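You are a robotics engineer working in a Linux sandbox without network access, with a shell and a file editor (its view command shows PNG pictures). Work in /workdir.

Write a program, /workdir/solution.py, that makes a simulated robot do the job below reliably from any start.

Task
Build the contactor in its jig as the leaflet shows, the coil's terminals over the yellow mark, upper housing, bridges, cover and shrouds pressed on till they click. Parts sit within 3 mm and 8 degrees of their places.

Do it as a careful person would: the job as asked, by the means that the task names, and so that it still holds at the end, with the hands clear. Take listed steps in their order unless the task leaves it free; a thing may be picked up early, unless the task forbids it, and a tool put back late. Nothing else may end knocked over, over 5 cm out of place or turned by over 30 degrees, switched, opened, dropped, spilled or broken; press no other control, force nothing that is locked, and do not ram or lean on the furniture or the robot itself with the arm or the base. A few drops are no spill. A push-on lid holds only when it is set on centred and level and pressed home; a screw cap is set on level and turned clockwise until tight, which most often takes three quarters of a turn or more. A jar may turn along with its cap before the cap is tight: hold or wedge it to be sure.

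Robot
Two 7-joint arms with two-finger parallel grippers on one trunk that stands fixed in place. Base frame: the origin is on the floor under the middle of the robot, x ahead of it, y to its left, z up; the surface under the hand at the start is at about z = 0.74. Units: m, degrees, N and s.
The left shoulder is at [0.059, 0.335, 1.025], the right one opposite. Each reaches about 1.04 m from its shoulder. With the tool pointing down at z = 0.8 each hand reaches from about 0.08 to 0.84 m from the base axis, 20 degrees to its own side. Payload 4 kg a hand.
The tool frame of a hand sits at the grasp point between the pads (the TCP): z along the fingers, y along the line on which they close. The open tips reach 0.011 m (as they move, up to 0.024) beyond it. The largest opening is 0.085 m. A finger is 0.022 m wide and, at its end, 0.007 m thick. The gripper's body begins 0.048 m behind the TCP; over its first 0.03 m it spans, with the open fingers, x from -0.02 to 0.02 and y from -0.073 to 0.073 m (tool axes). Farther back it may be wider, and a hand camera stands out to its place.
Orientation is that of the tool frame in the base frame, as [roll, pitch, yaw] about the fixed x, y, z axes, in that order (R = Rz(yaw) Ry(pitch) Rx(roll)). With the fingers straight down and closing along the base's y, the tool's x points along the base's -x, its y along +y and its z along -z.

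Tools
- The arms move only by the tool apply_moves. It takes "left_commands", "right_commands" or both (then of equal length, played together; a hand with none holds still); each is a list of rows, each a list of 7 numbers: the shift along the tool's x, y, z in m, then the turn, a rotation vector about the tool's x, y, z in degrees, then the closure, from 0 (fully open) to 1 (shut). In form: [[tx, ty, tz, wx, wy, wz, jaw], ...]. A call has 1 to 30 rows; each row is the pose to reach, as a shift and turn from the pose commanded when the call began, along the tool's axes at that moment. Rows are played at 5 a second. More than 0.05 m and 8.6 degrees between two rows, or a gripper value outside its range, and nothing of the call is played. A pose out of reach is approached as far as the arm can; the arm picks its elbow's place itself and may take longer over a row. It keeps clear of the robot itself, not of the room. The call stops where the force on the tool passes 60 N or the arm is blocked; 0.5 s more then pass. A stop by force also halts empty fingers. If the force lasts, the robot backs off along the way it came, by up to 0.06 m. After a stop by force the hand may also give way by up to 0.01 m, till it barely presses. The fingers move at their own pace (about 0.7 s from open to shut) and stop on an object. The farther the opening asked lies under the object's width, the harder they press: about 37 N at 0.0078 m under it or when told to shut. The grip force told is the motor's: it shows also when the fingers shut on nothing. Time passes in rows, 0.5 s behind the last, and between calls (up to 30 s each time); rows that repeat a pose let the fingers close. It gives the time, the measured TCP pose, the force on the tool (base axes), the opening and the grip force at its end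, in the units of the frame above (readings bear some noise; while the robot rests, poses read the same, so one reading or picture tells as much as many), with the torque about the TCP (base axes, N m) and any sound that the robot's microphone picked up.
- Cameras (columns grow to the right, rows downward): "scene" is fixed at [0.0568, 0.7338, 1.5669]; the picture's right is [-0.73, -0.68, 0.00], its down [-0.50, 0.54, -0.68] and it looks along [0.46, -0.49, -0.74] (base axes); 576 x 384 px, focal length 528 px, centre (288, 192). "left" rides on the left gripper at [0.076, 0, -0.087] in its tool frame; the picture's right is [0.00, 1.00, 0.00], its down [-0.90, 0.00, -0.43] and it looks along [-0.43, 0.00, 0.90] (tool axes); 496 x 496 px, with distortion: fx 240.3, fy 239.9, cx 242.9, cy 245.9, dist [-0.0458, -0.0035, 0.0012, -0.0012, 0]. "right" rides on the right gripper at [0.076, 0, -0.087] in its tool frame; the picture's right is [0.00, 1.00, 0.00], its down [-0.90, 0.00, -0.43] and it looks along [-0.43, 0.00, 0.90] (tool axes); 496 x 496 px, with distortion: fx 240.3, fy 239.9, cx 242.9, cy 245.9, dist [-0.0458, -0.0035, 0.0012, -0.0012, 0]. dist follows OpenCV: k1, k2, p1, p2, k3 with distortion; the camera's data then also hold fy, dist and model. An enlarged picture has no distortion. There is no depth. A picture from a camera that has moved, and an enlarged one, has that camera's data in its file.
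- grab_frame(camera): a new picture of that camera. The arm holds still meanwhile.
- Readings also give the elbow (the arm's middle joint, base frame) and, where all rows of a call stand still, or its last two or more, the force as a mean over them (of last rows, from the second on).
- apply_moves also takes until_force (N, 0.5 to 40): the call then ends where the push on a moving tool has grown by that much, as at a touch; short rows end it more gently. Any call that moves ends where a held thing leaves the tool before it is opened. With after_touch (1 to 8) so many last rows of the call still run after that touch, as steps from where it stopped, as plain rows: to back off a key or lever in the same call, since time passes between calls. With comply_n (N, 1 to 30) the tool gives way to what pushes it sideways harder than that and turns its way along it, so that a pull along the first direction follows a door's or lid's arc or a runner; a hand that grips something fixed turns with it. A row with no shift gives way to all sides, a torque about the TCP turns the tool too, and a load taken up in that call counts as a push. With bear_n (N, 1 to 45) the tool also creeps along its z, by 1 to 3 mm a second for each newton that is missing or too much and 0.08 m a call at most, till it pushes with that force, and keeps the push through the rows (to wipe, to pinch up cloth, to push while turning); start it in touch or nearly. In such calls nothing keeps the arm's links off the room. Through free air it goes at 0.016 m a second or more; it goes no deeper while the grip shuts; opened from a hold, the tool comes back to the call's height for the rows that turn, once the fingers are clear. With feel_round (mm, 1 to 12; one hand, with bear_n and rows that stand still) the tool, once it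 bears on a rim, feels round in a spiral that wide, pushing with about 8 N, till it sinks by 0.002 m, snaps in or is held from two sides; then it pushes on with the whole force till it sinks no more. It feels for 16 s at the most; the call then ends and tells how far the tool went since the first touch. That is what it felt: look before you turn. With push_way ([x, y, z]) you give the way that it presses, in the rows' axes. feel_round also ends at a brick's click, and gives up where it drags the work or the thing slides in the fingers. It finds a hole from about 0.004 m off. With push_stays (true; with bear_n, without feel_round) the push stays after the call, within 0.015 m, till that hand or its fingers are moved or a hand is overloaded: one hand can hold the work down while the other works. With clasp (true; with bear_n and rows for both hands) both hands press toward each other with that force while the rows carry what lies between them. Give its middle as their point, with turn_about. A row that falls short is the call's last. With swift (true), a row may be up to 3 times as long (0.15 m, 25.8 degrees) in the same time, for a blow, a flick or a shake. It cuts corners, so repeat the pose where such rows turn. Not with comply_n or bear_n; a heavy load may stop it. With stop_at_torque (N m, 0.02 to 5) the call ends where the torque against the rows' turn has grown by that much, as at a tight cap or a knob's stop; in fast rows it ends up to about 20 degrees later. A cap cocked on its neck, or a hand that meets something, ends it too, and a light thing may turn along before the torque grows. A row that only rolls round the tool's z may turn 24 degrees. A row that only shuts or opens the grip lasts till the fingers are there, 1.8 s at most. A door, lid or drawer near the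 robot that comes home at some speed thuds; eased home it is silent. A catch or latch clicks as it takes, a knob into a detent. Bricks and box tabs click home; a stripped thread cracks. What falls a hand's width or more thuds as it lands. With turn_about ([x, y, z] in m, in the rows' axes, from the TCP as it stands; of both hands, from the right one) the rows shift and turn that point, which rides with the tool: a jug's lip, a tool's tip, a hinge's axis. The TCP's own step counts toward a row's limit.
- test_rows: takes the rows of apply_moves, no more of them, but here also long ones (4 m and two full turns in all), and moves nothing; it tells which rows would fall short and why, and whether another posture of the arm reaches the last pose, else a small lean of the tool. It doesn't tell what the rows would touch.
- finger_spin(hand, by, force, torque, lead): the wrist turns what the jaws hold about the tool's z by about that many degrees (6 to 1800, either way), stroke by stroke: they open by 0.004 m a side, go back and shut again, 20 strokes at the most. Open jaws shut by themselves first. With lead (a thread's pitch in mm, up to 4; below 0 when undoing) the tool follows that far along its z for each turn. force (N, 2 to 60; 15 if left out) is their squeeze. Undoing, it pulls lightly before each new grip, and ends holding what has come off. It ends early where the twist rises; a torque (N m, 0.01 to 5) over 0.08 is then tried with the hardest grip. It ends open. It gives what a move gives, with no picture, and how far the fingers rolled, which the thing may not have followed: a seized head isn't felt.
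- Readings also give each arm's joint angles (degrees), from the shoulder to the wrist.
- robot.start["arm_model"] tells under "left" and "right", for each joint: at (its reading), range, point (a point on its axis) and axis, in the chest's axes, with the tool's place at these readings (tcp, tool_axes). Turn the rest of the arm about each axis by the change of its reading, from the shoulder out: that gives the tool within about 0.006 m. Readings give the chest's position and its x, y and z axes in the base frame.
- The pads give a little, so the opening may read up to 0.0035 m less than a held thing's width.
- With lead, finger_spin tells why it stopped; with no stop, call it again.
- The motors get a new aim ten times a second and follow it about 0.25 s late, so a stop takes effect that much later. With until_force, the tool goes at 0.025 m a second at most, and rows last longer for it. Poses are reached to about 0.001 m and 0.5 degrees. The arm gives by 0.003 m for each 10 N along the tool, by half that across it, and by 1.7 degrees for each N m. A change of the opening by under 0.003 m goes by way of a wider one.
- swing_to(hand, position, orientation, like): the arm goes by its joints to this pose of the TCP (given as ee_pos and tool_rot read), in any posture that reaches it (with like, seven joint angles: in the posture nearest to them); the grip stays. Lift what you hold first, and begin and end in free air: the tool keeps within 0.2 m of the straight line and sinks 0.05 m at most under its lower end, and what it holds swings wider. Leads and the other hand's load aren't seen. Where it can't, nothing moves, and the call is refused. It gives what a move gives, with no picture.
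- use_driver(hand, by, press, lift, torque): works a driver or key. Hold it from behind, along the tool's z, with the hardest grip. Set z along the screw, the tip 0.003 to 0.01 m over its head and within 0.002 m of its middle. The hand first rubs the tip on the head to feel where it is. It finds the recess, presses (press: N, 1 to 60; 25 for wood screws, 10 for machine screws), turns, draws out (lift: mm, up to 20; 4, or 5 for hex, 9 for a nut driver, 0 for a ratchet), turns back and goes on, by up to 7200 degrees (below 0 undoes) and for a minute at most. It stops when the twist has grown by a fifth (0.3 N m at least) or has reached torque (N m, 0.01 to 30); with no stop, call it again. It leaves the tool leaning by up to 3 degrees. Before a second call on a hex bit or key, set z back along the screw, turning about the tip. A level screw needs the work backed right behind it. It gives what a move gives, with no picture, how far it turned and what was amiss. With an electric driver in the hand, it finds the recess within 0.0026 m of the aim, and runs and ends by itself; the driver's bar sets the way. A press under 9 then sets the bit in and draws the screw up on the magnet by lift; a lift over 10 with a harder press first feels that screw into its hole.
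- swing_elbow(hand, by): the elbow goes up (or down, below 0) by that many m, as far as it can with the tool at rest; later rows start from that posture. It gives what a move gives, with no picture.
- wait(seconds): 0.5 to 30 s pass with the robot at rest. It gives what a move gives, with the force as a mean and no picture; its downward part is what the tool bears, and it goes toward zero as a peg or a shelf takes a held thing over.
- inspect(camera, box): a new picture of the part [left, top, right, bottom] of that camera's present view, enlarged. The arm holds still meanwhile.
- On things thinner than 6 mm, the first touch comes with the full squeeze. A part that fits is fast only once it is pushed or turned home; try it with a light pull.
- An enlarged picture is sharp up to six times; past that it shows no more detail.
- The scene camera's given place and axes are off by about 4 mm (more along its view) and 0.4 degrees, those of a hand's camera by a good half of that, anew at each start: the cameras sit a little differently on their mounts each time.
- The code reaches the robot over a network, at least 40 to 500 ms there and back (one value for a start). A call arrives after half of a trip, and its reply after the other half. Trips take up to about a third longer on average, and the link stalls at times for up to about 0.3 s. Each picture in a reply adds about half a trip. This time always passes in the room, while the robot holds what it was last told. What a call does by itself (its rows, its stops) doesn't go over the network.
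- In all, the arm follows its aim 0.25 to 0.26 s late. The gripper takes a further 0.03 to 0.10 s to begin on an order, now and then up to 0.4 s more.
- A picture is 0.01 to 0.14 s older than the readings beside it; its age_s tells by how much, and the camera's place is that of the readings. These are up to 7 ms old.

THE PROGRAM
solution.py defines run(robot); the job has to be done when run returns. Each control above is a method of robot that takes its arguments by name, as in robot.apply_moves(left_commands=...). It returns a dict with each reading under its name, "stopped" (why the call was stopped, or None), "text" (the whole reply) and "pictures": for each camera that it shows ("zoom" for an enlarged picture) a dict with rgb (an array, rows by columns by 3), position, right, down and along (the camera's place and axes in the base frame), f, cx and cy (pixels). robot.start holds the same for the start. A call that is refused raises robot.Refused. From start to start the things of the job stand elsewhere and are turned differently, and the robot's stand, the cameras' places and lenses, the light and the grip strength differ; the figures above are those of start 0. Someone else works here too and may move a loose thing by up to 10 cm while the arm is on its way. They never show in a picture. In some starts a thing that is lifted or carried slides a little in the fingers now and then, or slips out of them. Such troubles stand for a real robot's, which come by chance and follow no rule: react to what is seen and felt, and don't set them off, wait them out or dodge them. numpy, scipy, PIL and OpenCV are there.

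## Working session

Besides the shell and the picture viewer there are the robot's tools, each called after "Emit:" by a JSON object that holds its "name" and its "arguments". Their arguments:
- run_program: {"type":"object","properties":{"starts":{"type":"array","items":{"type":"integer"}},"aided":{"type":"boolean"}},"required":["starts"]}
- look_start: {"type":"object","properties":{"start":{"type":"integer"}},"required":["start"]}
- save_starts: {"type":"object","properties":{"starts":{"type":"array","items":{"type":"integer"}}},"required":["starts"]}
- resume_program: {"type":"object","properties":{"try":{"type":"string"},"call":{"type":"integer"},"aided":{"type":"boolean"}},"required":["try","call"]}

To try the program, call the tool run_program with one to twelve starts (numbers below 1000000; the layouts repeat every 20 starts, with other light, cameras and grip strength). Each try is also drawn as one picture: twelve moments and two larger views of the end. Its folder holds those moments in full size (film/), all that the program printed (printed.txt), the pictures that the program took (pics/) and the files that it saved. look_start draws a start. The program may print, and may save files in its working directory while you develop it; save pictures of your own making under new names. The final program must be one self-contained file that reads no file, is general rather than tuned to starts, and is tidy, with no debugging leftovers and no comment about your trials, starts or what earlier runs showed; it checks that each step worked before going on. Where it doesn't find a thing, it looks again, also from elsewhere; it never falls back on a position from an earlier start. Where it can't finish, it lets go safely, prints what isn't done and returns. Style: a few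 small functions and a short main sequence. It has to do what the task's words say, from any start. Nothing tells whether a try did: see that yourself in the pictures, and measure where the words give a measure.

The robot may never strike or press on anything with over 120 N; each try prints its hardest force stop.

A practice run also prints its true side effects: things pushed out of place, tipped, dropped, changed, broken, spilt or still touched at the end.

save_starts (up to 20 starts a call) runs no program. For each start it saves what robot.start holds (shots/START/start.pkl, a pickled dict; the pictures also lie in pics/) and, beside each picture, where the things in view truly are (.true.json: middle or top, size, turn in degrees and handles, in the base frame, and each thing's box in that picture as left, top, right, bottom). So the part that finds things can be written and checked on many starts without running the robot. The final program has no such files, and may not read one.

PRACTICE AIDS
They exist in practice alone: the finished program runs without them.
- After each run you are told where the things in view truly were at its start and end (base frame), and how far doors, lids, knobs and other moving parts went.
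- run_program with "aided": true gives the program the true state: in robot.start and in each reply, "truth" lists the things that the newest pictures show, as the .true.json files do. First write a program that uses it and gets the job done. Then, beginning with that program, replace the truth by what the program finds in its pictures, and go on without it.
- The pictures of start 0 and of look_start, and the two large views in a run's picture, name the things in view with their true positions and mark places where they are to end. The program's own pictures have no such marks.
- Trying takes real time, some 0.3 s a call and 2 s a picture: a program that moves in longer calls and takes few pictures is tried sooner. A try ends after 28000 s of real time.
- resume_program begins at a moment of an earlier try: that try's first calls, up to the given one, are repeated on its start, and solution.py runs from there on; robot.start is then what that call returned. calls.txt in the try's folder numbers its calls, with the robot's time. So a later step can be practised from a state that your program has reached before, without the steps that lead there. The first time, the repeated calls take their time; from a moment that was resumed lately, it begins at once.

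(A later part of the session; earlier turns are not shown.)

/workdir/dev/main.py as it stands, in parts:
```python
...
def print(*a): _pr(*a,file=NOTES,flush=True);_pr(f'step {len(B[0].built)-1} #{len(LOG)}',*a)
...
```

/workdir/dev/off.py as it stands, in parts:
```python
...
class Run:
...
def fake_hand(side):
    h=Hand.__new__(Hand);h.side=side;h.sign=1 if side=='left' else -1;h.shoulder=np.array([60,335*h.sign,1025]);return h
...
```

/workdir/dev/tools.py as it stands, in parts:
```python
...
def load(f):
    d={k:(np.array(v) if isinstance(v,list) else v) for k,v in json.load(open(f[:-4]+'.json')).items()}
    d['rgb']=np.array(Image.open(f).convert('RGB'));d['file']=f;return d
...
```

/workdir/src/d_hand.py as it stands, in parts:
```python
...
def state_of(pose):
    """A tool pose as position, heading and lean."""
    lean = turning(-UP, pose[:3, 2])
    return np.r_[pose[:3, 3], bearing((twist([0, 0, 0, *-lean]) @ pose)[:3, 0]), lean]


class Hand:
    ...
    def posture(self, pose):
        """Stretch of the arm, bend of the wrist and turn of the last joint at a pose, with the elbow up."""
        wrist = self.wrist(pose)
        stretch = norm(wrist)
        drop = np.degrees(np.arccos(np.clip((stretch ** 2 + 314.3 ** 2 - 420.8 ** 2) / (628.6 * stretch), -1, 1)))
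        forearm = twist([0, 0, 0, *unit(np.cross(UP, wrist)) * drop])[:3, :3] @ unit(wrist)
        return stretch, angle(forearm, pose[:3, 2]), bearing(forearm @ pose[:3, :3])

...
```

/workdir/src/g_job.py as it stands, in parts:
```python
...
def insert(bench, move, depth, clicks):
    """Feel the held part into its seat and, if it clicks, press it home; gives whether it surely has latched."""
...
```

```bash
cd /workdir; cat src/f_plan.py src/g_job.py
```

```text
# ------------------------------------------------------------------ grasps

# For each part, the axes along which the fingers may close, each with the box that they then pinch.
GRIPS = {
    "core": [(1, (-6.7, 6.7, -6.7, 6.7, 0, 29.5)), (0, (-25.8, 25.8, -6.7, 6.7, 0, 29.5))],
    "bobbin": [(1, (-13.2, 13.2, -23.1, 21, 17, 29.8)), (0, (-17.9, 17.9, -16.9, 16.9, 0, 29.8))],
    "spring": [(1, (-5, 5, -12.4, 12.4, 0, 12)), (2, (-12.4, 12.4, -12.4, 12.4, 0, 12))],
    "armature": [(1, (-4.5, 4.5, -21.8, 21.8, 31.6, 45.3)), (0, (-4.5, 4.5, -4.8, 4.8, 31.6, 45.3)),
                 (0, (-25.6, 25.6, -6.5, 6.5, 0.3, 26.6)), (1, (-25.6, 25.6, -6.5, 6.5, 0.3, 26.6))],
    "housing": [(1, (-44, 44, -28, 28, 0, 37.2)), (2, (-22.4, 22.4, -25.4, 25.4, 0, 41.2))],
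    "contact": [(1, (-6.8, 6.8, -5.9, 5.9, 0, 14.4)), (0, (-6.8, 6.8, -5.9, 5.9, 0, 14.4))],
    "bridge": [(1, (-6, 6, -6, 6, 0, 13.2)), (0, (-6, 6, -6, 6, 0, 13.2))],
    "cover": [(1, (-26.3, 26.3, -27.8, 27.8, 0, 21.8)), (0, (-26.3, 26.3, -27.8, 27.8, 0, 21.8))],
    "shroud": [(1, (-8, 8, -27.9, 27.9, 13, 22.7)), (0, (-8, 8, -27.9, 27.9, 18.4, 22.7))],
}
GAP, RELEASE = 11, 5


class Grasp:
    """A way to turn the tool against a part, and the places on its faces where the fingers may then pinch it."""

    def __init__(self, name, axis, box, sign, pitch):
        box, across = np.reshape(box, (3, 2)), sign * np.eye(3)[axis]
        along = twist([0, 0, 0, *across * pitch])[:3, :3] @ (-UP if axis < 2 else np.eye(3)[0])
        self.name, self.width = name, np.ptp(box[axis])
        self.centre = frame(*box.mean(1))
        self.centre[:3, :3] = np.c_[np.cross(across, along), across, along]
        self.face = carry(inv(self.centre), lattice(box, np.where(across, 1e4, 1)))

    @cached_property
    def holds(self):
        """Tool poses in the part's axes that pinch nothing else of it, and a cost for each."""
        x, _, z = self.face.T
        tips = lattice((-12, 12, 0, 0, z.min() + 4, min(z.max() + 2, z.min() + 25)), (3, 1, 1.2))
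        area = ((abs(x - tips[:, :1]) < 10.5) & (z < tips[:, 2:] - 1)).sum(1) / 2.3
        poses = np.array([self.centre @ frame(*tip - UP * tip_reach(self.width)) for tip in tips])
        inside = depth_in(carry(poses, hand_points(self.width + 3)).reshape(-1, 3), SHAPES[self.name].hull)
        room = -inside.reshape(len(poses), -1).max(1)
        good = (area > 25) & (room > 0.6)
        return poses[good], 600 / area[good] + 0.5 * abs(tips[good, 0]) + 9 / np.minimum(room[good], 1.5) - 6

    def slant(self, pose, lean):
        """A cost for how the tool slants with the part at a pose; infinite where it leans by more than so much."""
        at = pose @ self.centre
        leaning, roll = angle(at[:3, 2], -UP), abs(at[2, 1])
        return leaning / 5 + 20 * roll + 200 * max(0, roll - 0.5) if leaning <= lean and roll < 0.7 else np.inf

    def crowding(self, pose, gap, things):
        """A cost for each hold, by the room that the open and the shut hand have with the part at a pose."""
        points = np.vstack([hand_points(self.width + gap), finger_points(self.width)])
        room = clearance(carry(pose @ self.holds[0], points), things, 4)
        return np.where(room > 0.6, 9 / np.maximum(room, 0.6) - 2.25, np.inf)


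@cache
def grasps(name):
    return [Grasp(name, axis, box, sign, pitch) for axis, box in GRIPS[name]
            for sign in (1, -1) for pitch in np.arange(0, 360, 7.5)]


class Move:
    """A hand takes a part, seen as lying at the start, by a hold and sets it at a goal."""

    def __init__(self, hand, grasp, hold, start, goal, cost):
        self.hand, self.grasp, self.hold, self.start, self.goal, self.cost = hand, grasp, hold, start, goal, cost


def alike(name, pose):
    """The poses in which a part looks the same."""
    return [pose @ frame(yaw=yaw) for yaw in np.arange(0, 360, 360 / SHAPES[name].turns)]


def effort(hand, pose, grasp, lean):
    """A cost for the arm's posture and the tool's slant with a part at a pose."""
    at, slant = pose @ grasp.centre @ frame(z=-20), grasp.slant(pose, lean)
    return slant if slant == np.inf else slant + max(hand.strain(at), hand.strain(shifted(at, 55 * UP)))


def plan(bench, hand, part, goals, lean):
    """The cheapest move of a part to one of the goals, given as (cost, pose), unlike those tried before; or None."""
    def repeats(at):
        return sum(norm(between(at, tried)) < 20 for tried in bench.tried)

    best, things = Move(hand, None, None, None, None, np.inf), bench.things(but=part)
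    options = [(effort(hand, start, grasp, 56) + 25 * repeats(start @ grasp.centre), start, grasp)
               for start, grasp in product(alike(part.name, part.pose)[:6], grasps(part.name))]
    for first, start, grasp in sorted(options, key=lambda option: option[0]):
        if first >= best.cost or not len(grasp.holds[0]):
            continue
        ends = sorted(((extra + effort(hand, goal, grasp, lean), goal) for extra, goal in goals), key=lambda end: end[0])
        if first + ends[0][0] + grasp.holds[1].min() < best.cost:
            taking = first + grasp.holds[1] + grasp.crowding(start, GAP, things)
            for last, goal in ends[:8]:
                if last + taking.min() < best.cost:
                    costs = last + taking + grasp.crowding(goal, RELEASE, things)
                    if costs.min() < best.cost:
                        best = Move(hand, grasp, grasp.holds[0][costs.argmin()], start, goal, costs.min())
    return best if best.grasp else None


def lying(shape, up, yaw, spot):
    """The pose of a shape that lies on a spot with a direction up."""
    pose = frame(yaw=yaw) @ raised(up)
    return shifted(pose, spot - [*carry(pose, [shape.middle])[0, :2], carry(pose, shape.corners)[:, 2].min()])


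def landings(shape, up, now):
    """Directions up, tipped toward the present one, from which a shape that is let go settles with the first up."""
    for tip in (0, 10, 20) if angle(up, now) > 25 else (0,):
        tipped, less, more = (twist([0, 0, 0, *unit(turning(up, now)) * by])[:3, :3] @ up for by in (tip, tip + 7, tip + 8))
        if tip == 0 or shape.height(more) > shape.height(less):
            yield tipped


@cache
def ladder(name):
    """The ways that a part can lie: how many moves stand it up, the direction up, and the grasps for the first move."""
    def free(grasp, up, lean):
        pose = lying(shape, up, 0, TABLE * UP)
        return grasp.slant(pose, lean) < np.inf and len(grasp.holds[0]) > 0 and grasp.crowding(pose, GAP, []) < np.inf

    shape = SHAPES[name]
    rungs = [(0, UP, [grasp for grasp in grasps(name) if np.any(free(grasp, UP, 20))])]
    for moves in (1, 2, 3):
        better = [up for _, up, _ in rungs]
        for up in shape.ups[(shape.ups @ np.transpose(better)).max(1) < 0.999]:
            goals = [tipped for goal in better for tipped in landings(shape, goal, up)]
            useful = [grasp for grasp in grasps(name) if np.any(taken := free(grasp, up, 53))
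                      and any(np.any(taken & free(grasp, goal, 42)) for goal in goals)]
            rungs += [(moves, up, useful)] if useful else []
    return rungs


# ------------------------------------------------------------------ handling

NUDGES = (0, 0), (0, 1), (0, -1), (1, 0), (-1, 0), (2, 0), (-2, 0)


def screens_of(things):
    return [(thing.shape.boxes, thing.pose) for thing in things]


def between_pads(held, grasp):
    """A part's pose in the tool's axes, once the pads have turned it square and pushed it to their middle."""
    pinched = held @ grasp.centre
    square = twist([0, 0, 0, *turning(pinched[:3, 1], np.eye(3)[1])]) @ pinched
    return put(square, pinched[:3, 3] * [1, 0, 1]) @ inv(grasp.centre)


def aside(view, a, b):
    """How far apart two things' middles are across a view."""
    return norm(np.cross(a.middle - b.middle, unit(a.middle - view.camera[:3, 3])))


def let_go(hand, gap=RELEASE):
    """Open the fingers a little and draw them back."""
    hand.set_opening(hand.width + gap)
    hand.load = NOTHING
    hand.slide(hand.pose @ frame(z=-40))


def holding(move):
    return len(move.hand.load) > 0 and move.hand.width > move.grasp.width - 4


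def pick(bench, part, move):
    """Take a part and lift it."""
    hand, at = bench.use(move.hand), move.start @ move.hold
    bench.tried.append(move.start @ move.grasp.centre)
    top = carry(inv(move.hold), part.shape.corners)[:, 2].min()
    hand.opening = min(FULL, move.grasp.width + GAP)
    hand.travel(at @ frame(z=top - tip_reach(hand.opening) - 14), bench.things())
    view = hand.picture_of(part.middle, part.shape.radius + 8)
    screens = [(finger_boxes(hand.width), hand.pose), *screens_of(bench.things(but=part))]
    seen = Thing(part.name, *refine([view], part.shape, move.start, screens=screens))
    note("last look", seen.score, aside(view, seen, part))
    if seen.score < 0.35 or aside(view, seen, part) > 2:
        part.score = 0
        raise Trouble("the %s is no longer where it was" % part.name)
    if not hand.slide(at, 6, until_force=6)["stopped"]:
        hand.settle(at, 0.6)
    move.held = between_pads(inv(hand.pose) @ move.start, move.grasp)
    if norm(between(at, hand.pose)[:3]) < 3:
        hand.set_opening(0)
    note("picked", hand.width, move.grasp.width, hand.force, between(at, hand.pose))
    if abs(hand.width - move.grasp.width) > 3.5:
        let_go(hand, GAP * (hand.width < move.grasp.width + GAP - 2))
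        bench.misses.append(Thing(part.name, part.pose))
        raise Trouble("the fingers missed the %s" % part.name)
    move.strips = strips(move)
    bench.loose.remove(part)
    bench.move, hand.load = move, carry(move.held, lattice(part.shape.bounds, 8))
    if hand.slide(shifted(hand.pose, 24 * UP), 12)["stopped"]:
        raise Trouble("the %s was not lifted" % part.name)


def strips(move):
    """Strips of a picture of the held part, 20 mm long, that cross its edges the way that it could slide."""
    hand, part = move.hand, Thing(move.grasp.name, move.hand.pose @ move.held)
    view = hand.picture_of(part.middle, part.shape.radius + 12)
    LOG[-1].update(held=move.held.tolist(), name=part.name, grip=move.grasp.width)
    points = carry(part.pose, part.shape.edges[abs(part.shape.along @ move.held[1, :3]) > 0.6])
    points = points[~view.screened(points, [(finger_boxes(move.grasp.width), hand.pose), *screens_of([part])])]
    points = carry(inv(view.camera), points)
    lines = view.pixels(points[:, None] + np.outer(np.linspace(-10, 10, 101), [0, 1, 0]))
    slope = norm(cv2.Sobel(view.blurred(0.25 * view.f / points[:, 2].mean()), -1, 0, 1), axis=2)
    return cv2.remap(slope / (slope + 0.04), np.float32(lines), None, cv2.INTER_LINEAR)


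def check_grip(move):
    """Make sure that the part still lies in the fingers as it did when they shut."""
    if not holding(move):
        raise Trouble("the %s has slipped out" % move.grasp.name)
    match = cv2.matchTemplate(strips(move), move.strips[:, 40:61], cv2.TM_CCOEFF_NORMED)[0]
    note("in hand", move.hand.width, (match.argmax() - 40) / 5, match.max(), match[36:45].max())
    if match[35:46].max() < max(0.15, match.max() - 0.05):
        raise Trouble("the %s has slid in the fingers" % move.grasp.name)


def set_down(bench, move):
    """Set the held part down at the move's goal."""
    hand = move.hand
    hand.travel(shifted(move.goal, 20 * UP) @ inv(move.held), bench.things())
    hand.slide(shifted(hand.pose, -32 * UP), 2, until_force=3)
    note("set down", between(move.goal, hand.pose @ move.held), hand.force)
    bench.loose.append(Thing(move.grasp.name, hand.pose @ move.held, 1))
    bench.loose[-1].tipped = bench.loose[-1].tilt > 10
    let_go(hand, GAP)


def lower(move, height, force, nudge=(0, 0)):
    """Lower the held part toward a height over its seat till it meets a force; gives the height that it is at."""
    hand = move.hand
    hand.slide(shifted(move.goal, height * UP) @ inv(move.held) @ frame(*nudge), 3, until_force=force)
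    return (hand.pose @ move.held - move.goal)[2, 3]


def insert(bench, move, depth, clicks):
    """Feel the held part into its seat and, if it clicks, press it home; gives whether it surely has latched."""
    hand, slack = move.hand, 1.2 if move.grasp.name == "contact" else 1.7
    hand.travel(shifted(move.goal, (depth + 12) * UP) @ inv(move.held), bench.things())
    for nudge in NUDGES:
        check_grip(move)
        hand.settle(shifted(move.goal, (depth + 2) * UP) @ inv(move.held) @ frame(*nudge), 0.3)
        snaps = hand.heard.count("snap")
        height = lower(move, -4, 5, nudge)
        note("down", nudge, between(move.goal, hand.pose @ move.held), hand.force)
        for force in (12, 22, 34):
            if clicks and hand.heard.count("snap") == snaps and height < 3:
                height = lower(move, -force, force, nudge)
                note("press", force, between(move.goal, hand.pose @ move.held), hand.force)
        if height < 7 and hand.heard.count("snap") > snaps if clicks else height < slack:
            let_go(hand)
            return clicks and height < 3
        hand.slide(shifted(hand.pose, (depth + 6 - height) * UP), 10)
    raise Trouble("the %s does not go in" % move.grasp.name)


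def press(bench, part):
    """Press on a part's top with both fingertips."""
    hand = bench.nearest_hand(part.middle)
    hand.opening = np.ptp(part.shape.bounds[1]) - 7
    top = part.pose @ frame(z=part.shape.bounds[2, 1] + tip_reach(hand.opening) + 12)
    above = min((top @ frame(yaw=yaw, roll=180) for yaw in (0, 180)), key=hand.strain)
    hand.travel(above, bench.things())
    hand.settle(above)
    hand.slide(above @ frame(z=36), 3, until_force=20)
    note("pressed", part, between(above, hand.pose))
    hand.slide(above, 10)


def clear_spot(bench, hand, part):
    """A spot on a mat with room for the part, handy for the hand and near to the jig and the part."""
    spots = np.vstack([carry(mat.pose, lattice((-75, 75, -90, 95, 8, 8), 15)) for mat in bench.mats])
    room = -np.max([thing.depth_of(spots) for thing in bench.things(but=part) if thing.name != "mat"], axis=0)
    far = np.maximum(norm(spots - hand.shoulder, axis=1), 620)
    far += (norm(spots - bench.built[0].middle, axis=1) + norm(spots - part.middle, axis=1)) / 4
    return spots[np.argmin(far / 5 - np.minimum(room, 70 + part.shape.radius))]


def rests(bench, hand, part):
    """Ways to set a part down, upright or on the way there and handy for the next grasp, as (cost, pose)."""
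    shape, spot, goals = part.shape, clear_spot(bench, hand, part), []
    for (moves, up, useful), yaw in product(ladder(part.name), range(0, 360, 20)):
        settled = lying(shape, up, yaw, spot)
        cost = 150 * moves + min(effort(hand, settled, grasp, 56) for grasp in useful)
        for tipped in landings(shape, up, part.pose[2, :3]) if cost < np.inf else ():
            pose = settled @ twist([0, 0, 0, *turning(tipped, up)])
            goals.append((cost + angle(up, tipped) / 2, shifted(pose, UP * (spot[2] - carry(pose, shape.corners)[:, 2].min()))))
    return goals


def recover(bench):
    """After a mishap, set down what a hand still holds, or note where it lost the part."""
    move = bench.move
    if move is None or not len(move.hand.load):
        return
    hand, part = move.hand, Thing(move.grasp.name, move.hand.pose @ move.held)
    if holding(move):
        hand.slide(shifted(hand.pose, 24 * UP), 12)
        move.goal = min(rests(bench, hand, part), key=lambda goal: goal[0] + effort(hand, goal[1], move.grasp, 56))[1]
        return set_down(bench, move)
    note("lost", part, hand.width)
    let_go(hand, move.grasp.width)
    back = (move.start - part.pose)[:2, 3]
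    spot = part.pose[:2, 3] + unit(back) * min(norm(back), 50)  # the hand stops some way past where the part fell
    bench.loose.append(Thing(part.name, put(part.pose, [*spot, TABLE])))


# ------------------------------------------------------------------ the job

# The leaflet's steps: the part, what it sits on and where, how far it slides in, and whether it clicks.
STEPS = [("core", "base", frame(z=5.2), 45, False),
         ("bobbin", "core", frame(z=9.9), 21, False),
         ("spring", "bobbin", frame(z=29.9), 3, False),
         ("armature", "bobbin", frame(z=23.9), 18, False),
         ("housing", "base", frame(z=46), 46, True),
         *(("contact", "housing", frame(35 * side, y, 30.4, 90 + 90 * side), 6, False)
           for y in (-17, 17, 0) for side in (1, -1)),
         *(("bridge", "armature", frame(0, y, 45.3), 8, True) for y in (0, -17, 17)),
         ("cover", "housing", frame(z=37.2), 15, True),
         *(("shroud", "housing", frame(35.3 * side, 0, 30.4), 12, True) for side in (1, -1))]


def seat_on(bench, name, place):
    """A place on a built part, by where the last look at the jig shows that part."""
    host = next(thing for thing in bench.built if thing.name == name)
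    if name != "base":
        seen = judged(bench.last_look, name, host.pose, CLOSE[2:], screens_of(bench.built), confined(UP))
        note("host", name, seen.score, between(host.pose, seen.pose))
        if norm(between(host.pose, seen.pose)) < 4:
            host.pose = seen.pose
    return host.pose @ place


def centred(bench, seat):
    """A seat drawn toward the jig's axis, for a part that must pass both its loose host and the housings."""
    return shifted(seat, 0.4 * (bench.built[0].pose - seat)[:3, 3] * [1, 1, 0])


def sits(part, seat):
    """Whether a part is within 2.5 mm and 7 degrees of a seat."""
    turn = min(norm(between(goal, part.pose)[3:]) for goal in alike(part.name, seat))
    return norm(part.middle - Thing(part.name, seat).middle) < 2.5 and (part.tilt if part.shape.turns > 2 else turn) < 7


def check_seat(bench, hand, name, seat, clicked):
    """Look whether the part sits in its place; if not, it counts as loose again."""
    part = Thing(name, seat, 1)
    bench.built.append(part)
    bench.last_look = bench.look_at(hand, carry(bench.built[0].pose, [UP * (part.middle[2] - TABLE - 5)])[0], 56)
    seen, level = (judged(bench.last_look, name, seat, CLOSE, screens_of(bench.built[:-1]), stiffness)
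                   for stiffness in (FREE, confined(UP)))
    LOG[-1].update(seat=seat.tolist(), name=name)
    note("placed", seen.score, between(seat, seen.pose))
    if not clicked and not any(fit.score > max(0.33, seen.score - 0.03) and sits(fit, seat) for fit in (seen, level)):
        bench.loose.append(bench.built.pop())
        raise Trouble("the %s does not sit in its place" % name)


def relatch(bench):
    """If a catch was heard to pop open, press on every latched part that can be reached."""
    for _ in range(2):
        if any("pop" in hand.heard for hand in bench.hands):
            for hand in bench.hands:
                hand.heard = ""
            covered = any(part.name == "cover" for part in bench.built)
            for part in bench.built:
                if part.name in (("cover", "shroud") if covered else ("housing", "bridge")):
                    press(bench, part)


def fit(bench, name, seat, depth, clicks):
    """Fetch a part and fit it, or else set it down so that the next grasp can; gives whether it is fitted."""
    part = bench.locate(name)
    hand = bench.nearest_hand(part.middle)
    if sits(part, seat):
        if clicks:
            press(bench, part)
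        bench.loose.remove(part)
        check_seat(bench, hand, name, seat, clicks)
        return True
    direct = plan(bench, hand, part, [(0, goal) for goal in alike(name, seat)], 40)
    move = direct or plan(bench, hand, part, rests(bench, hand, part), 42)
    note("plan", bool(direct), move and (move.hand.side, move.cost, move.grasp.width, carry(move.hold, [UP * tip_reach(move.grasp.width)]), angle(move.hold[:3, 2], -UP), angle(move.goal[:3, 2], UP)))
    part.failures += 1
    if move is None:
        raise Trouble("there is no room to grasp the %s" % name)
    pick(bench, part, move)
    if direct:
        check_seat(bench, hand, name, seat, insert(bench, move, depth, clicks))
    else:
        set_down(bench, move)
    return bool(direct)


def install(bench, name, host, place, depth, clicks):
    """Do one of the STEPS, trying again after a mishap."""
    seat = seat_on(bench, host, place)
    if name in ("bobbin", "armature"):
        seat = centred(bench, seat)
    bench.tried = []
    for _ in range(14):
        try:
            recover(bench)
            if fit(bench, name, seat, depth, clicks):
                return
        except Trouble as trouble:
            print("Trying again:", trouble)
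    raise Trouble("the %s could not be fitted" % name)


def prepare(bench):
    tiles, wide = bench.survey()
    bench.find_furniture(tiles, wide)
    for hand in bench.hands[::-1]:
        bench.calibrate(bench.use(hand), tiles)
    bench.refit_mats(tiles)
    bench.take_stock(tiles)
    note(bench.built, [between(MOUNT, h.mount) for h in bench.hands], [(p.name, p.score) for p in bench.loose])


def attempt(action, bench):
    try:
        action(bench)
    except (Trouble, bench.robot.Refused) as trouble:
        print("Stopped:", trouble)


def build(bench):
    prepare(bench)
    for step in STEPS:
        note("==", len(bench.built) - 1, step[0], CLOCK[0])
        install(bench, *step)
        relatch(bench)


def clear_away(bench):
    for hand in bench.hands:
        hand.park(bench.things())


def run(robot):
    bench = Bench(robot)
    for action in build, recover, clear_away:
        attempt(action, bench)
    left = [step[0] for step in STEPS[max(len(bench.built) - 1, 0):]]
    print("Not fitted: " + ", ".join(left) if left else "The contactor is built.")
```

```bash
cd /workdir; cat dev/main.py; ls runs | tail -20; ls runs/023_start0; tail -60 runs/023_start0/notes.txt 2>/dev/null | cut -c1-220
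```

```text
import json,time,os
np.set_printoptions(precision=1,suppress=True,linewidth=200)
LOG=[];CLOCK=[0];TRUTH=[None];_vi=View.__init__
def _v(s,hand,pic):
    _vi(s,hand,pic);LOG.append(dict(side=hand.side,tool=hand.pose.tolist(),mount=hand.mount.tolist(),width=hand.width,white=hand.white.tolist(),truth=TRUTH[0],things=[(t.name,t.pose.tolist(),float(t.score),k) for k,L in enumerate((B[0].leaflet and [B[0].leaflet]+B[0].mats or [],B[0].built,B[0].loose)) for t in L]))
View.__init__=_v
Thing.__repr__=lambda t:f"<{t.name} {t.score:.2f} ({t.middle[0]:.1f} {t.middle[1]:.1f} {t.middle[2]:.1f}) yaw {bearing(t.pose[:3,0]):.1f} tilt {t.tilt:.1f}>"
def _f(x):
    if isinstance(x,(float,np.floating)): return f'{x:.2f}'
    if isinstance(x,(tuple,list)): return '('+' '.join(map(_f,x))+')'
    return str(x).replace('\n',' ')
NOTES=None
def note(*a): _pr(f'#{len(LOG)}',*map(_f,a),flush=True,file=NOTES)
_pr=print;B=[None]
def print(*a): _pr(*a,file=NOTES,flush=True);_pr(f'step {len(B[0].built)-1} #{len(LOG)}',*a)
_rd=Hand.read;_bi=Bench.__init__;_run=run
def _read(s,r):
    CLOCK[0]=r.get('clock')
    if r.get('heard') or (r.get('stopped') and 'as was asked' not in r['stopped']): note('!',CLOCK[0],r.get('heard'),(r.get('stopped') or '')[:90])
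    return _rd(s,r)
Hand.read=_read
def _init(s,r): B[0]=s;_bi(s,r)
Bench.__init__=_init
def run(robot):
    global NOTES
    NOTES=open('notes.txt','w');_in=robot.inspect;t0=time.time()
    def ins(**k):
        r=_in(**k);TRUTH[0]=r.get('truth')
        if r.get('heard'): note('! inspect',r['heard'])
        return r
    robot.inspect=ins
    try: _run(robot)
    finally:
        note('real',time.time()-t0,'cpu',time.process_time(),'MB',__import__('resource').getrusage(0).ru_maxrss//1000);json.dump(dict(log=LOG),open('log.json','w'))
_tv=Hand.travel
def _travel(s,goal,*a):
    try: _tv(s,goal,*a)
    except Trouble:
        note('FELL SHORT',between(s.pose,goal),np.array(s.joints),s.posture(goal),goal[:3,3],LAST[0]);raise
Hand.travel=_travel
LAST=[None];_pl=Hand.play
def _play(s,poses,*a,**o):
    r=_pl(s,poses,*a,**o);LAST[0]=r['text'][:400];return r
Hand.play=_play
021_start103
021_start104
021_start105
021_start106
021_start107
021_start113
021_start114
022_start10
022_start12
022_start15
022_start16
022_start19
022_start3
023_start0
023_start121
023_start124
023_start17
023_start18
023_start3
023_start9
calls.txt
film
film.png
log.json
notes.txt
pics
printed.txt
solution.py
#125 lost <bridge 0.00 (459.3 107.0 775.0) yaw 12.0 tilt 0.3> 0.20
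#125 swung [-1.6 -1.1 -1.3 -0.  -0.   0. ] -36.70
#126 search bridge [459.8 108.1 746.6] 1 47
#128 flat 740.00 0.64 0.64
#128 close <bridge 0.71 (456.6 108.9 746.7) yaw 12.1 tilt 3.1> <bridge 0.64 (456.8 107.9 746.6) yaw 12.3 tilt 0.0>
#128 plan True (left 15.51 12.00 [[0.  0.  5.8]] 0.00 0.00)
#129 last look 0.68 0.10
#129 picked 11.80 12.00 [-0.5 -0.4  0.5] [-0.3 -0.2  0.6  0.1  0.   0.2]
#131 in hand 11.80 -0.20 0.68 0.68
#131 ! 682.80 snap stopped in row 5 (left hand): the force on the tool changed by as much as was asked; the c
#131 down (0 0) [-0.1  0.3 -0.9 -0.2 -0.1  0.2] [0.  0.  0.6]
#133 placed 0.62 [ 0.2  0.9 -0.3  0.5  0.2 -0. ]
#133 == 12 bridge 688.60
#133 host armature 0.28 [-0.   0.8 -0.   0.   0.   0.8]
#133 swung [157.5  45.2  77.    0.1   0.2 -55. ] -120.50
#133 FELL SHORT [156.2  45.3  77.    0.1   0.2 -55. ] [ -21.    84.2 -120.4  105.5 -104.9 -117.3  175.3] (533.34 50.95 108.81) [504.6 -65.9 835.5] clock: 699.5 left_ee_pos: [0.3276, 0.5393, 1.0507] left_tool_rot: [179.7,
Trying again: the right hand did not get there (None)
#133 swung [153.8  47.2  77.1   0.1   0.2 -54.5] -120.30
#133 FELL SHORT [152.3  47.4  76.9   0.1   0.2 -54.5] [ -20.5   84.1 -120.2  105.4 -104.9 -117.2  175.4] (533.34 50.95 108.81) [504.6 -65.9 835.5] clock: 702.1 left_ee_pos: [0.3276, 0.5393, 1.0507] left_tool_rot: [179.7,
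Trying again: the right hand did not get there (None)
#133 swung [150.2  49.   76.8   0.1   0.2 -54. ] -120.20
#133 FELL SHORT [149.2  51.   76.4   0.4   0.7 -53.5] [ -20.    83.9 -120.   105.8 -104.8 -117.1  175.6] (533.34 50.95 108.81) [504.6 -65.9 835.5] clock: 704.7 left_ee_pos: [0.3277, 0.5392, 1.0507] left_tool_rot: [179.7,
Trying again: the right hand did not get there (None)
#133 swung [147.6  51.   76.4   0.4   0.7 -53.5] -119.90
#133 FELL SHORT [145.7  52.3  77.    0.6   0.4 -53.2] [ -19.4   84.4 -120.6  106.  -104.4 -117.6  175.4] (533.34 50.95 108.81) [504.6 -65.9 835.5] clock: 707.3 left_ee_pos: [0.3277, 0.5393, 1.0507] left_tool_rot: [179.7,
Trying again: the right hand did not get there (None)
#133 swung [144.3  52.1  76.8   0.6   0.6 -53.2] -120.50
#133 FELL SHORT [142.3  55.1  76.7   0.7   0.6 -52.7] [ -19.    84.3 -120.5  106.1 -104.5 -117.4  175.4] (533.34 50.95 108.81) [504.6 -65.9 835.5] clock: 709.9 left_ee_pos: [0.3276, 0.5393, 1.0507] left_tool_rot: [179.7,
Trying again: the right hand did not get there (None)
#133 swung [141.   55.   76.    0.7   0.6 -52.7] -120.30
#133 FELL SHORT [139.4  55.6  75.8   0.9   1.  -52.2] [ -18.5   84.1 -120.1  106.2 -104.2 -117.3  175.4] (533.34 50.95 108.81) [504.6 -65.9 835.5] clock: 712.5 left_ee_pos: [0.3276, 0.5393, 1.0507] left_tool_rot: [179.7,
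Trying again: the right hand did not get there (None)
#133 swung [137.9  56.1  75.4   0.8   1.  -52.2] -120.00
#133 FELL SHORT [135.4  58.1  76.8   1.4   0.8 -51.7] [ -18.4   84.1 -120.2  106.7 -104.1 -116.9  175.3] (533.34 50.95 108.81) [504.6 -65.9 835.5] clock: 715.1 left_ee_pos: [0.3276, 0.5393, 1.0507] left_tool_rot: [179.7,
Trying again: the right hand did not get there (None)
#133 swung [133.9  58.1  76.8   1.3   0.9 -51.7] -120.10
#133 FELL SHORT [132.8  60.   76.7   1.3   0.9 -51.2] [ -18.1   84.  -120.1  106.7 -104.2 -116.8  175.6] (533.34 50.95 108.81) [504.6 -65.9 835.5] clock: 717.7 left_ee_pos: [0.3276, 0.5393, 1.0507] left_tool_rot: [179.7,
Trying again: the right hand did not get there (None)
#133 swung [130.8  59.6  76.7   1.3   0.9 -51.2] -119.90
#133 FELL SHORT [129.6  61.9  76.5   1.3   0.9 -50.7] [ -17.3   84.4 -120.5  106.6 -103.9 -117.5  175.5] (533.34 50.95 108.81) [504.6 -65.9 835.5] clock: 720.4 left_ee_pos: [0.3276, 0.5393, 1.0507] left_tool_rot: [179.7,
Trying again: the right hand did not get there (None)
#133 swung [128.1  61.6  76.7   1.3   0.9 -50.7] -120.50
#133 FELL SHORT [126.5  62.7  76.4   1.6   1.3 -50.2] [ -16.8   84.1 -120.2  106.7 -103.7 -117.4  175.5] (533.34 50.95 108.81) [504.6 -65.9 835.5] clock: 723.0 left_ee_pos: [0.3276, 0.5392, 1.0507] left_tool_rot: [179.7,
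Trying again: the right hand did not get there (None)
#133 swung [125.2  63.9  76.1   1.5   1.3 -50.2] -120.10
#133 FELL SHORT [123.2  65.   76.    1.5   1.2 -49.7] [ -16.5   84.1 -120.   106.7 -103.7 -117.2  175.6] (533.34 50.95 108.81) [504.6 -65.9 835.5] clock: 725.6 left_ee_pos: [0.3276, 0.5393, 1.0507] left_tool_rot: [179.7,
Trying again: the right hand did not get there (None)
#133 swung [122.3  65.9  76.    1.5   1.2 -49.7] -120.00
#133 FELL SHORT [119.5  66.5  76.2   1.8   1.2 -49.3] [ -16.3   84.  -120.   107.1 -103.6 -116.9  175.6] (533.34 50.95 108.81) [504.6 -65.9 835.5] clock: 728.2 left_ee_pos: [0.3276, 0.5393, 1.0507] left_tool_rot: [179.7,
Trying again: the right hand did not get there (None)
#133 swung [119.   66.8  76.5   1.8   1.2 -49.3] -119.90
#133 FELL SHORT [116.8  67.9  76.3   1.8   1.2 -48.8] [ -16.    84.  -119.9  107.  -103.6 -116.8  175.8] (533.34 50.95 108.81) [504.6 -65.9 835.5] clock: 730.8 left_ee_pos: [0.3276, 0.5393, 1.0507] left_tool_rot: [179.7,
Trying again: the right hand did not get there (None)
#133 swung [115.8  68.6  76.4   1.8   1.2 -48.8] -120.50
#133 FELL SHORT [114.   69.5  75.2   2.    1.7 -48.3] [ -15.1   84.3 -120.2  107.3 -103.1 -117.6  175.4] (533.34 50.95 108.81) [504.6 -65.9 835.5] clock: 733.5 left_ee_pos: [0.3276, 0.5393, 1.0507] left_tool_rot: [179.7,
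Trying again: the right hand did not get there (None)
Stopped: the bridge could not be fitted
#133 swung [ 0.9 -0.5 -1.2 -0.3  0.1 -0.1] -65.50
Not fitted: bridge, bridge, cover, shroud, shroud
#133 real 1242.72 cpu 134.92 MB 734
```

```bash
cd /workdir; wc runs/023_start0/calls.txt; grep -n "swing_elbow" runs/023_start0/calls.txt | head -8; head -5 runs/023_start0/calls.txt | cut -c1-400; python - <<'E'
import pickle
s=pickle.load(open('shots/0/start.pkl','rb'))
print(s.keys())
import pprint;pprint.pprint(s['arm_model'],width=200)
E
```

```text
  481  1924 10841 runs/023_start0/calls.txt
389:389 617.8 s swing_elbow
392:392 625.6 s swing_elbow
408:408 648.3 s swing_elbow
439:439 698.7 s swing_elbow
442:442 701.3 s swing_elbow
445:445 703.9 s swing_elbow
448:448 706.5 s swing_elbow
451:451 709.1 s swing_elbow
1 6.6 s apply_moves
2 7.8 s apply_moves
3 12.2 s apply_moves
4 12.3 s inspect
5 14.4 s apply_moves
dict_keys(['stopped', 'text', 'clock', 'left_ee_pos', 'left_tool_rot', 'left_ft_force', 'left_wrist_torque', 'left_gripper_width', 'left_gripper_force', 'left_joint angles', 'left_elbow', 'right_ee_pos', 'right_tool_rot', 'right_ft_force', 'right_wrist_torque', 'right_gripper_width', 'right_gripper_force', 'right_joint angles', 'right_elbow', 'chest position', 'chest axes', 'pictures', 'arm_model'])
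{'left': {'at': [-13.15, 17.59, -29.67, 85.28, 8.59, 79.36, 163.06],
          'axis': [[0.0, 0.0, -1.0], [-0.2274, 0.9738, 0.0], [0.2942, 0.0687, 0.9533], [0.2619, 0.9534, -0.1496], [0.9402, -0.287, -0.1832], [0.2915, 0.9566, -0.0027], [0.0007, -0.003, -1.0]],
          'point': [[0.06, 0.33, -0.1284], [0.0588, 0.3352, 0.0], [0.1192, 0.3559, 0.2005], [0.1794, 0.3643, 0.4021], [0.3738, 0.2984, 0.3648], [0.4733, 0.2678, 0.3454], [0.4734, 0.2671, 0.178]],
          'range': [[-175.0, 175.0], [-126.0, 126.0], [-175.0, 175.0], [2.0, 145.0], [-175.0, 175.0], [-117.0, 117.0], [-175.0, 175.0]],
          'slides': [False, False, False, False, False, False, False],
          'tcp': [0.4735, 0.2667, 0.0359],
          'tool_axes': [[-1.0, 0.0001, -0.0007], [0.0001, 1.0, -0.003], [0.0007, -0.003, -1.0]]},
 'right': {'at': [10.87, 20.73, -27.76, 77.96, 9.55, 83.61, 141.85],
           'axis': [[0.0, 0.0, 1.0], [-0.1886, 0.9821, 0.0], [-0.3476, -0.0667, -0.9353], [-0.5947, 0.7869, 0.1649], [-0.7815, -0.6139, 0.1112], [-0.6177, 0.7864, -0.0001], [-0.0001, 0.0, 1.0]],
           'point': [[0.06, -0.33, -0.1284],
                     [0.061, -0.3353, 0.0],
                     [0.1353, -0.3275, 0.1968],
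                     [0.2047, -0.3084, 0.3946],
                     [0.3638, -0.1755, 0.3724],
                     [0.4465, -0.1103, 0.3607],
                     [0.4464, -0.1102, 0.1932]],
           'range': [[-175.0, 175.0], [-126.0, 126.0], [-175.0, 175.0], [2.0, 145.0], [-175.0, 175.0], [-117.0, 117.0], [-175.0, 175.0]],
           'slides': [False, False, False, False, False, False, False],
           'tcp': [0.4464, -0.1102, 0.0512],
           'tool_axes': [[-1.0, 0.0, -0.0001], [0.0, 1.0, 0.0], [0.0001, 0.0, -1.0]]}}
```

```bash
cd /workdir; cat dev/off.py; cat dev/ed.py
```

```text
"""offline harness"""
import sys,pickle,time;sys.path.insert(0,'/workdir/dev')
import tools,json,glob
from types import SimpleNamespace as NS
def note(*a): pass
class _L(list):
    def __getitem__(s,k): return {}
LOG=_L();CLOCK=[0]
for f in sorted(glob.glob('/workdir/src/[a-g]_*.py')): exec(compile(open(f).read(),f,'exec'))
np.set_printoptions(precision=2,suppress=True,linewidth=170)
NAME={'magnet core':'core','blue bobbin':'bobbin','return spring':'spring','red armature':'armature','fixed contact':'contact','upper housing':'housing','contact bridge':'bridge','arc cover':'cover','terminal shroud':'shroud','lower housing':'base'}
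Thing.__repr__=lambda t:f"<{t.name} {t.score:.2f} ({t.middle[0]:.1f} {t.middle[1]:.1f} {t.middle[2]:.1f}) yaw {bearing(t.pose[:3,0]):.1f} tilt {t.tilt:.1f}>"
class Run:
    def __init__(s,run):
        s.name=run;s.dir='/workdir/runs/'+run;s.L=json.load(open(s.dir+'/log.json'))['log'];s.notes=open(s.dir+'/notes.txt').read().split('\n')
        s.F=sorted(glob.glob(s.dir+'/pics/*zoom.png'),key=lambda f:int(f.split('/')[-1].split('_')[0]))
        s.mount={l['side']:np.array(l['mount']) for l in s.L}
    def __getitem__(s,n):
        l=s.L[n-1];h=NS(side=l['side'],mount=s.mount[l['side']],white=np.array(l['white']),pose=np.array(l['tool']),width=l['width'])
        v=View(h,tools.load(s.F[n-1]));v.log=l;v.n=n;return v
    def things(s,n,kind=None): return [Thing(a,np.array(p),sc) for a,p,sc,k in s.L[n-1].get('things',[]) if kind is None or k==kind]
    def truth(s,n,name=None):
        T=s.L[n-1].get('truth') or []
        T=T['things'] if isinstance(T,dict) else T
        return [(NAME.get(t['name'],t['name']),np.array(t['centre'])*1000,t['yaw'],t.get('tilt')) for t in T if name is None or NAME.get(t['name'])==name]
    def lines(s,word): return [(int(l.split()[0][1:]),l) for l in s.notes if l.startswith('#') and ' '.join(l.split()[1:]).startswith(word)]
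def draw(v,items,gamma=.7,k=1,r=10):
    im=(255*(v.rgb/255.)**gamma).astype(np.uint8);im=cv2.resize(im,None,fx=k,fy=k,interpolation=cv2.INTER_CUBIC)
    for it in items:
        sh,ps=(it.shape,it.pose) if isinstance(it,Thing) else it[:2];M=inv(v.camera)@ps;q=v.pixels(carry(M,sh.edges[~hidden(sh.edges,inv(M)[:3,3],sh.boxes)]))
        for p in q[(abs(q)<3000).all(1)]: cv2.circle(im,tuple(int(c) for c in ((p+.5)*k-.5)*16),r,(0,255,0),-1,cv2.LINE_AA,4)
    cv2.putText(im,f'#{v.n}',(3,14),0,.5,(255,0,255),1)
    return im
def sheet(ims,cols=4,size=400,out='/tmp/z.png'):
    ims=[cv2.resize(m,(size,size),interpolation=cv2.INTER_AREA) for m in ims];ims+=[ims[0]*0]*(-len(ims)%cols)
    cv2.imwrite(out,np.vstack([np.hstack(ims[i:i+cols]) for i in range(0,len(ims),cols)])[...,::-1])
def fake_hand(side):
    h=Hand.__new__(Hand);h.side=side;h.sign=1 if side=='left' else -1;h.shoulder=np.array([60,335*h.sign,1025]);return h
def fake_bench(R,n):
    B=Bench.__new__(Bench);B.hands=[fake_hand('left'),fake_hand('right')];F,B.built,B.loose=(R.things(n,k) for k in range(3));B.leaflet,B.mats=F[0],F[1:];return B
def showm(m): return m and f"{m.hand.side} cost {m.cost:.1f} w {m.grasp.width:.1f} tip {carry(m.hold,[UP*tip_reach(m.grasp.width)])[0]} pitch {angle(m.hold[:3,2],-UP):.0f} lean {angle((m.start@m.hold)[:3,2],-UP):.0f}->{angle((m.goal@m.hold)[:3,2],-UP):.0f} goal tilt {angle(m.goal[:3,2],UP):.0f}"
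import re
def recal(R):
    jig0=R.things(21,1)[0];first=R.lines('== 0')[0][0]
    for side in ('right','left'):
        V=[R[n] for n in range(1,first+1) if R.L[n-1]['side']==side];h=V[0].hand
        for v in V: v.hand=h
        h.mount=MOUNT;V=[v for v in V if v.f>250 and v.off_middle([jig0.middle])<.9]
        calibrate(h,V,jig0);R.mount[side]=h.mount
def parse(l): return [(m[0],float(m[1]),np.array(list(map(float,m[2].split()))),float(m[3]),float(m[4])) for m in re.findall(r'<(\w+) (\S+) \(([^)]*)\) yaw (\S+) tilt ([^>]+)>',l)]
def sub(p,*pairs):
    p='/workdir/src/'+p;s=open(p).read()
    for a,b in pairs:
        assert a in s,(p,a)
        s=s.replace(a,b)
    open(p,'w').write(s)
def cut(p,a,b,new):
    p='/workdir/src/'+p;s=open(p).read();i=s.index(a);j=s.index(b,i) if b else len(s)
    open(p,'w').write(s[:i]+new+s[j:])
```

```bash
cd /workdir; grep -n "swung\|plan\|==" runs/023_start0/notes.txt | cut -c1-170 | head -80; python - <<'E'
import sys;sys.path.insert(0,'dev')
from off import *
R=Run('023_start0')
for n in range(100,134):
    l=R.L[n-1];h=fake_hand(l['side']);p=np.array(l['tool']);print(n,l['side'],state_of(p),np.array(h.posture(p)))
E
```

```text
2:#36 == 0 core 114.80
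5:#38 plan True (left 2.30 13.40 [[0. 0. 8.]] 0.00 0.00)
11:#43 == 1 bobbin 179.90
16:#45 plan True (left 5.28 44.10 [[-1.2 -1.1 14.6]] 7.50 0.00)
22:#50 == 2 spring 213.60
26:#52 plan True (left 10.09 24.80 [[0.  0.  4.7]] 0.00 0.00)
32:#57 == 3 armature 248.20
36:#59 plan True (left 11.06 43.60 [[-0.6  0.  33.8]] 7.50 0.00)
42:#64 == 4 housing 285.00
45:#66 plan True (left 1.31 56.00 [[ 0.   0.  12.2]] 0.00 0.00)
52:#71 == 5 contact 321.30
56:#73 plan True (left 14.76 11.80 [[-3.   0.   9.3]] 0.00 0.00)
62:#78 == 6 contact 353.60
66:#80 plan True (left 14.43 11.80 [[-3.   0.   9.3]] 0.00 0.00)
72:#85 == 7 contact 388.50
76:#87 plan False (left 36.81 11.80 [[2.9 0.  5.9]] 45.00 20.00)
82:#91 plan True (right 16.63 11.80 [[-0.2  0.   8.9]] 7.50 0.00)
88:#96 == 8 contact 463.30
92:#98 plan True (right 26.77 13.60 [[ 0.  -0.9 10.4]] 15.00 0.00)
98:#103 == 9 contact 499.20
102:#105 plan True (right 30.38 13.60 [[ 0.  -4.4 11.7]] 30.00 0.00)
108:#110 == 10 contact 535.60
112:#112 plan True (right 33.30 13.60 [[ 0.   4.4 11.3]] 37.50 0.00)
118:#116 plan True (right 33.30 13.60 [[ 0.   4.4 11.3]] 37.50 0.00)
123:#120 swung [-1.9  3.   0.4 -0.1 -0.2 -6. ] -99.20
125:#121 == 11 bridge 617.80
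127:#121 swung [-1.4 -1.4 -0.5  0.1 -0.1 -0. ] -70.20
130:#123 plan True (left 8.01 12.00 [[0.  0.  5.8]] 0.00 0.00)
137:#125 swung [-1.6 -1.1 -1.3 -0.  -0.   0. ] -36.70
141:#128 plan True (left 15.51 12.00 [[0.  0.  5.8]] 0.00 0.00)
148:#133 == 12 bridge 688.60
150:#133 swung [157.5  45.2  77.    0.1   0.2 -55. ] -120.50
153:#133 swung [153.8  47.2  77.1   0.1   0.2 -54.5] -120.30
156:#133 swung [150.2  49.   76.8   0.1   0.2 -54. ] -120.20
159:#133 swung [147.6  51.   76.4   0.4   0.7 -53.5] -119.90
162:#133 swung [144.3  52.1  76.8   0.6   0.6 -53.2] -120.50
165:#133 swung [141.   55.   76.    0.7   0.6 -52.7] -120.30
168:#133 swung [137.9  56.1  75.4   0.8   1.  -52.2] -120.00
171:#133 swung [133.9  58.1  76.8   1.3   0.9 -51.7] -120.10
174:#133 swung [130.8  59.6  76.7   1.3   0.9 -51.2] -119.90
177:#133 swung [128.1  61.6  76.7   1.3   0.9 -50.7] -120.50
180:#133 swung [125.2  63.9  76.1   1.5   1.3 -50.2] -120.10
183:#133 swung [122.3  65.9  76.    1.5   1.2 -49.7] -120.00
186:#133 swung [119.   66.8  76.5   1.8   1.2 -49.3] -119.90
189:#133 swung [115.8  68.6  76.4   1.8   1.2 -48.8] -120.50
193:#133 swung [ 0.9 -0.5 -1.2 -0.3  0.1 -0.1] -65.50
100 right [ 645.8  -224.7   782.2   105.36   14.64    3.72   -0.  ] [609.08  59.31 111.74]
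101 right [600.   161.3  876.6    0.57  -0.05 -14.7    0.  ] [694.48  70.56 -49.41]
102 right [524.7  146.1  923.6   60.2   -0.01  -0.22   0.  ] [699.75  86.42  14.12]
103 right [607.7   32.   927.2   60.    -0.21   0.24   0.  ] [694.06  85.69  26.15]
104 right [ 325.   -181.    840.5    39.8     0.05   -0.22    0.  ] [329.94  30.53   9.46]
105 right [ 366.2  -315.4   843.3    39.9    -0.04    0.36    0.  ] [334.17  31.99  36.2 ]
106 right [ 375.4  -205.6   791.8   109.75  -28.36  -10.38    0.  ] [381.74  43.74  27.98]
107 right [ 377.5  -217.1   773.6   109.2   -28.05   -9.77    0.  ] [375.03  40.48  25.49]
108 right [ 582.7    89.3   876.6  -179.43    0.21  -29.7     0.  ] [574.51  40.96 108.31]
109 right [524.8  144.2  923.2   60.4    0.09  -0.05   0.  ] [698.65  86.13  14.54]
110 right [607.4   33.3  929.6   59.9    0.14   0.04  -0.  ] [693.4   85.38  26.04]
111 right [ 462.2  -282.3   832.4    39.8    -0.01   -0.14    0.  ] [421.43  37.98  32.27]
112 right [ 502.3  -412.5   838.1    39.8    -0.01   -0.14    0.  ] [464.74  43.28  49.76]
113 right [ 496.   -338.8   788.3  -125.33   30.46  -21.7     0.  ] [362.75  37.42 -24.63]
114 right [ 467.   -307.   1054.1   -20.2     0.39    0.18   -0.  ] [530.8   77.36 -23.75]
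115 right [ 560.7  -305.7   840.7   -19.8    -0.32    0.01    0.  ] [517.08  49.61 -23.61]
116 right [ 463.5  -403.6   842.6   -20.3     0.15   -0.16    0.  ] [427.87  40.08 -10.3 ]
117 right [ 528.7  -387.7   789.6  -121.13   32.1   -19.19    0.  ] [429.53  43.38 -37.5 ]
118 right [ 537.3  -376.6   771.8  -121.43   32.04  -19.68    0.  ] [429.3   41.59 -34.27]
119 right [ 578.7   159.3   878.7  -179.47    0.44  -37.7     0.  ] [600.35  44.43  94.25]
120 right [527.1  144.7  924.9   60.3    0.19   0.12  -0.  ] [701.29  87.05  14.65]
121 right [605.6   37.7  929.    54.     0.22  -0.04   0.  ] [693.59  85.26  19.75]
122 left [469.   174.8  830.9  -20.     0.03   0.09  -0.  ] [454.68  41.51   1.39]
123 left [371.8   75.8  836.3  -20.     0.03   0.09  -0.  ] [423.57  38.99  19.67]
124 left [461.3  108.   791.1  -78.     0.14  -0.17   0.  ] [466.77  37.64 -48.1 ]
125 left [459.9  108.4  769.6  -77.9    0.14  -0.17   0.  ] [462.37  34.42 -47.92]
126 left [ 420.5  139.7 1053.7  -40.     0.    -0.     0. ] [531.49  77.19 -11.55]
127 left [464.2  175.9  832.8  -20.    -0.06   0.13   0.  ] [450.45  41.3    1.3 ]
128 left [370.8   77.   834.9  -20.     0.09  -0.03   0.  ] [421.38  38.51  19.89]
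129 left [456.2  107.7  792.9  102.1   -0.02   0.1    0.  ] [463.68  37.66 131.81]
130 left [456.7  107.6  769.6  102.1   -0.02   0.1    0.  ] [460.84  34.39 131.78]
131 left [590.3 126.  884.5   0.2   0.2  -0.2   0. ] [593.95  63.74  21.98]
132 left [554.5  180.3  930.7   20.2   -0.03   0.09   0.  ] [561.44  64.79  37.51]
133 left [544.3   44.6  933.9   19.7    0.25   0.2   -0.  ] [606.94  70.88  50.75]
```

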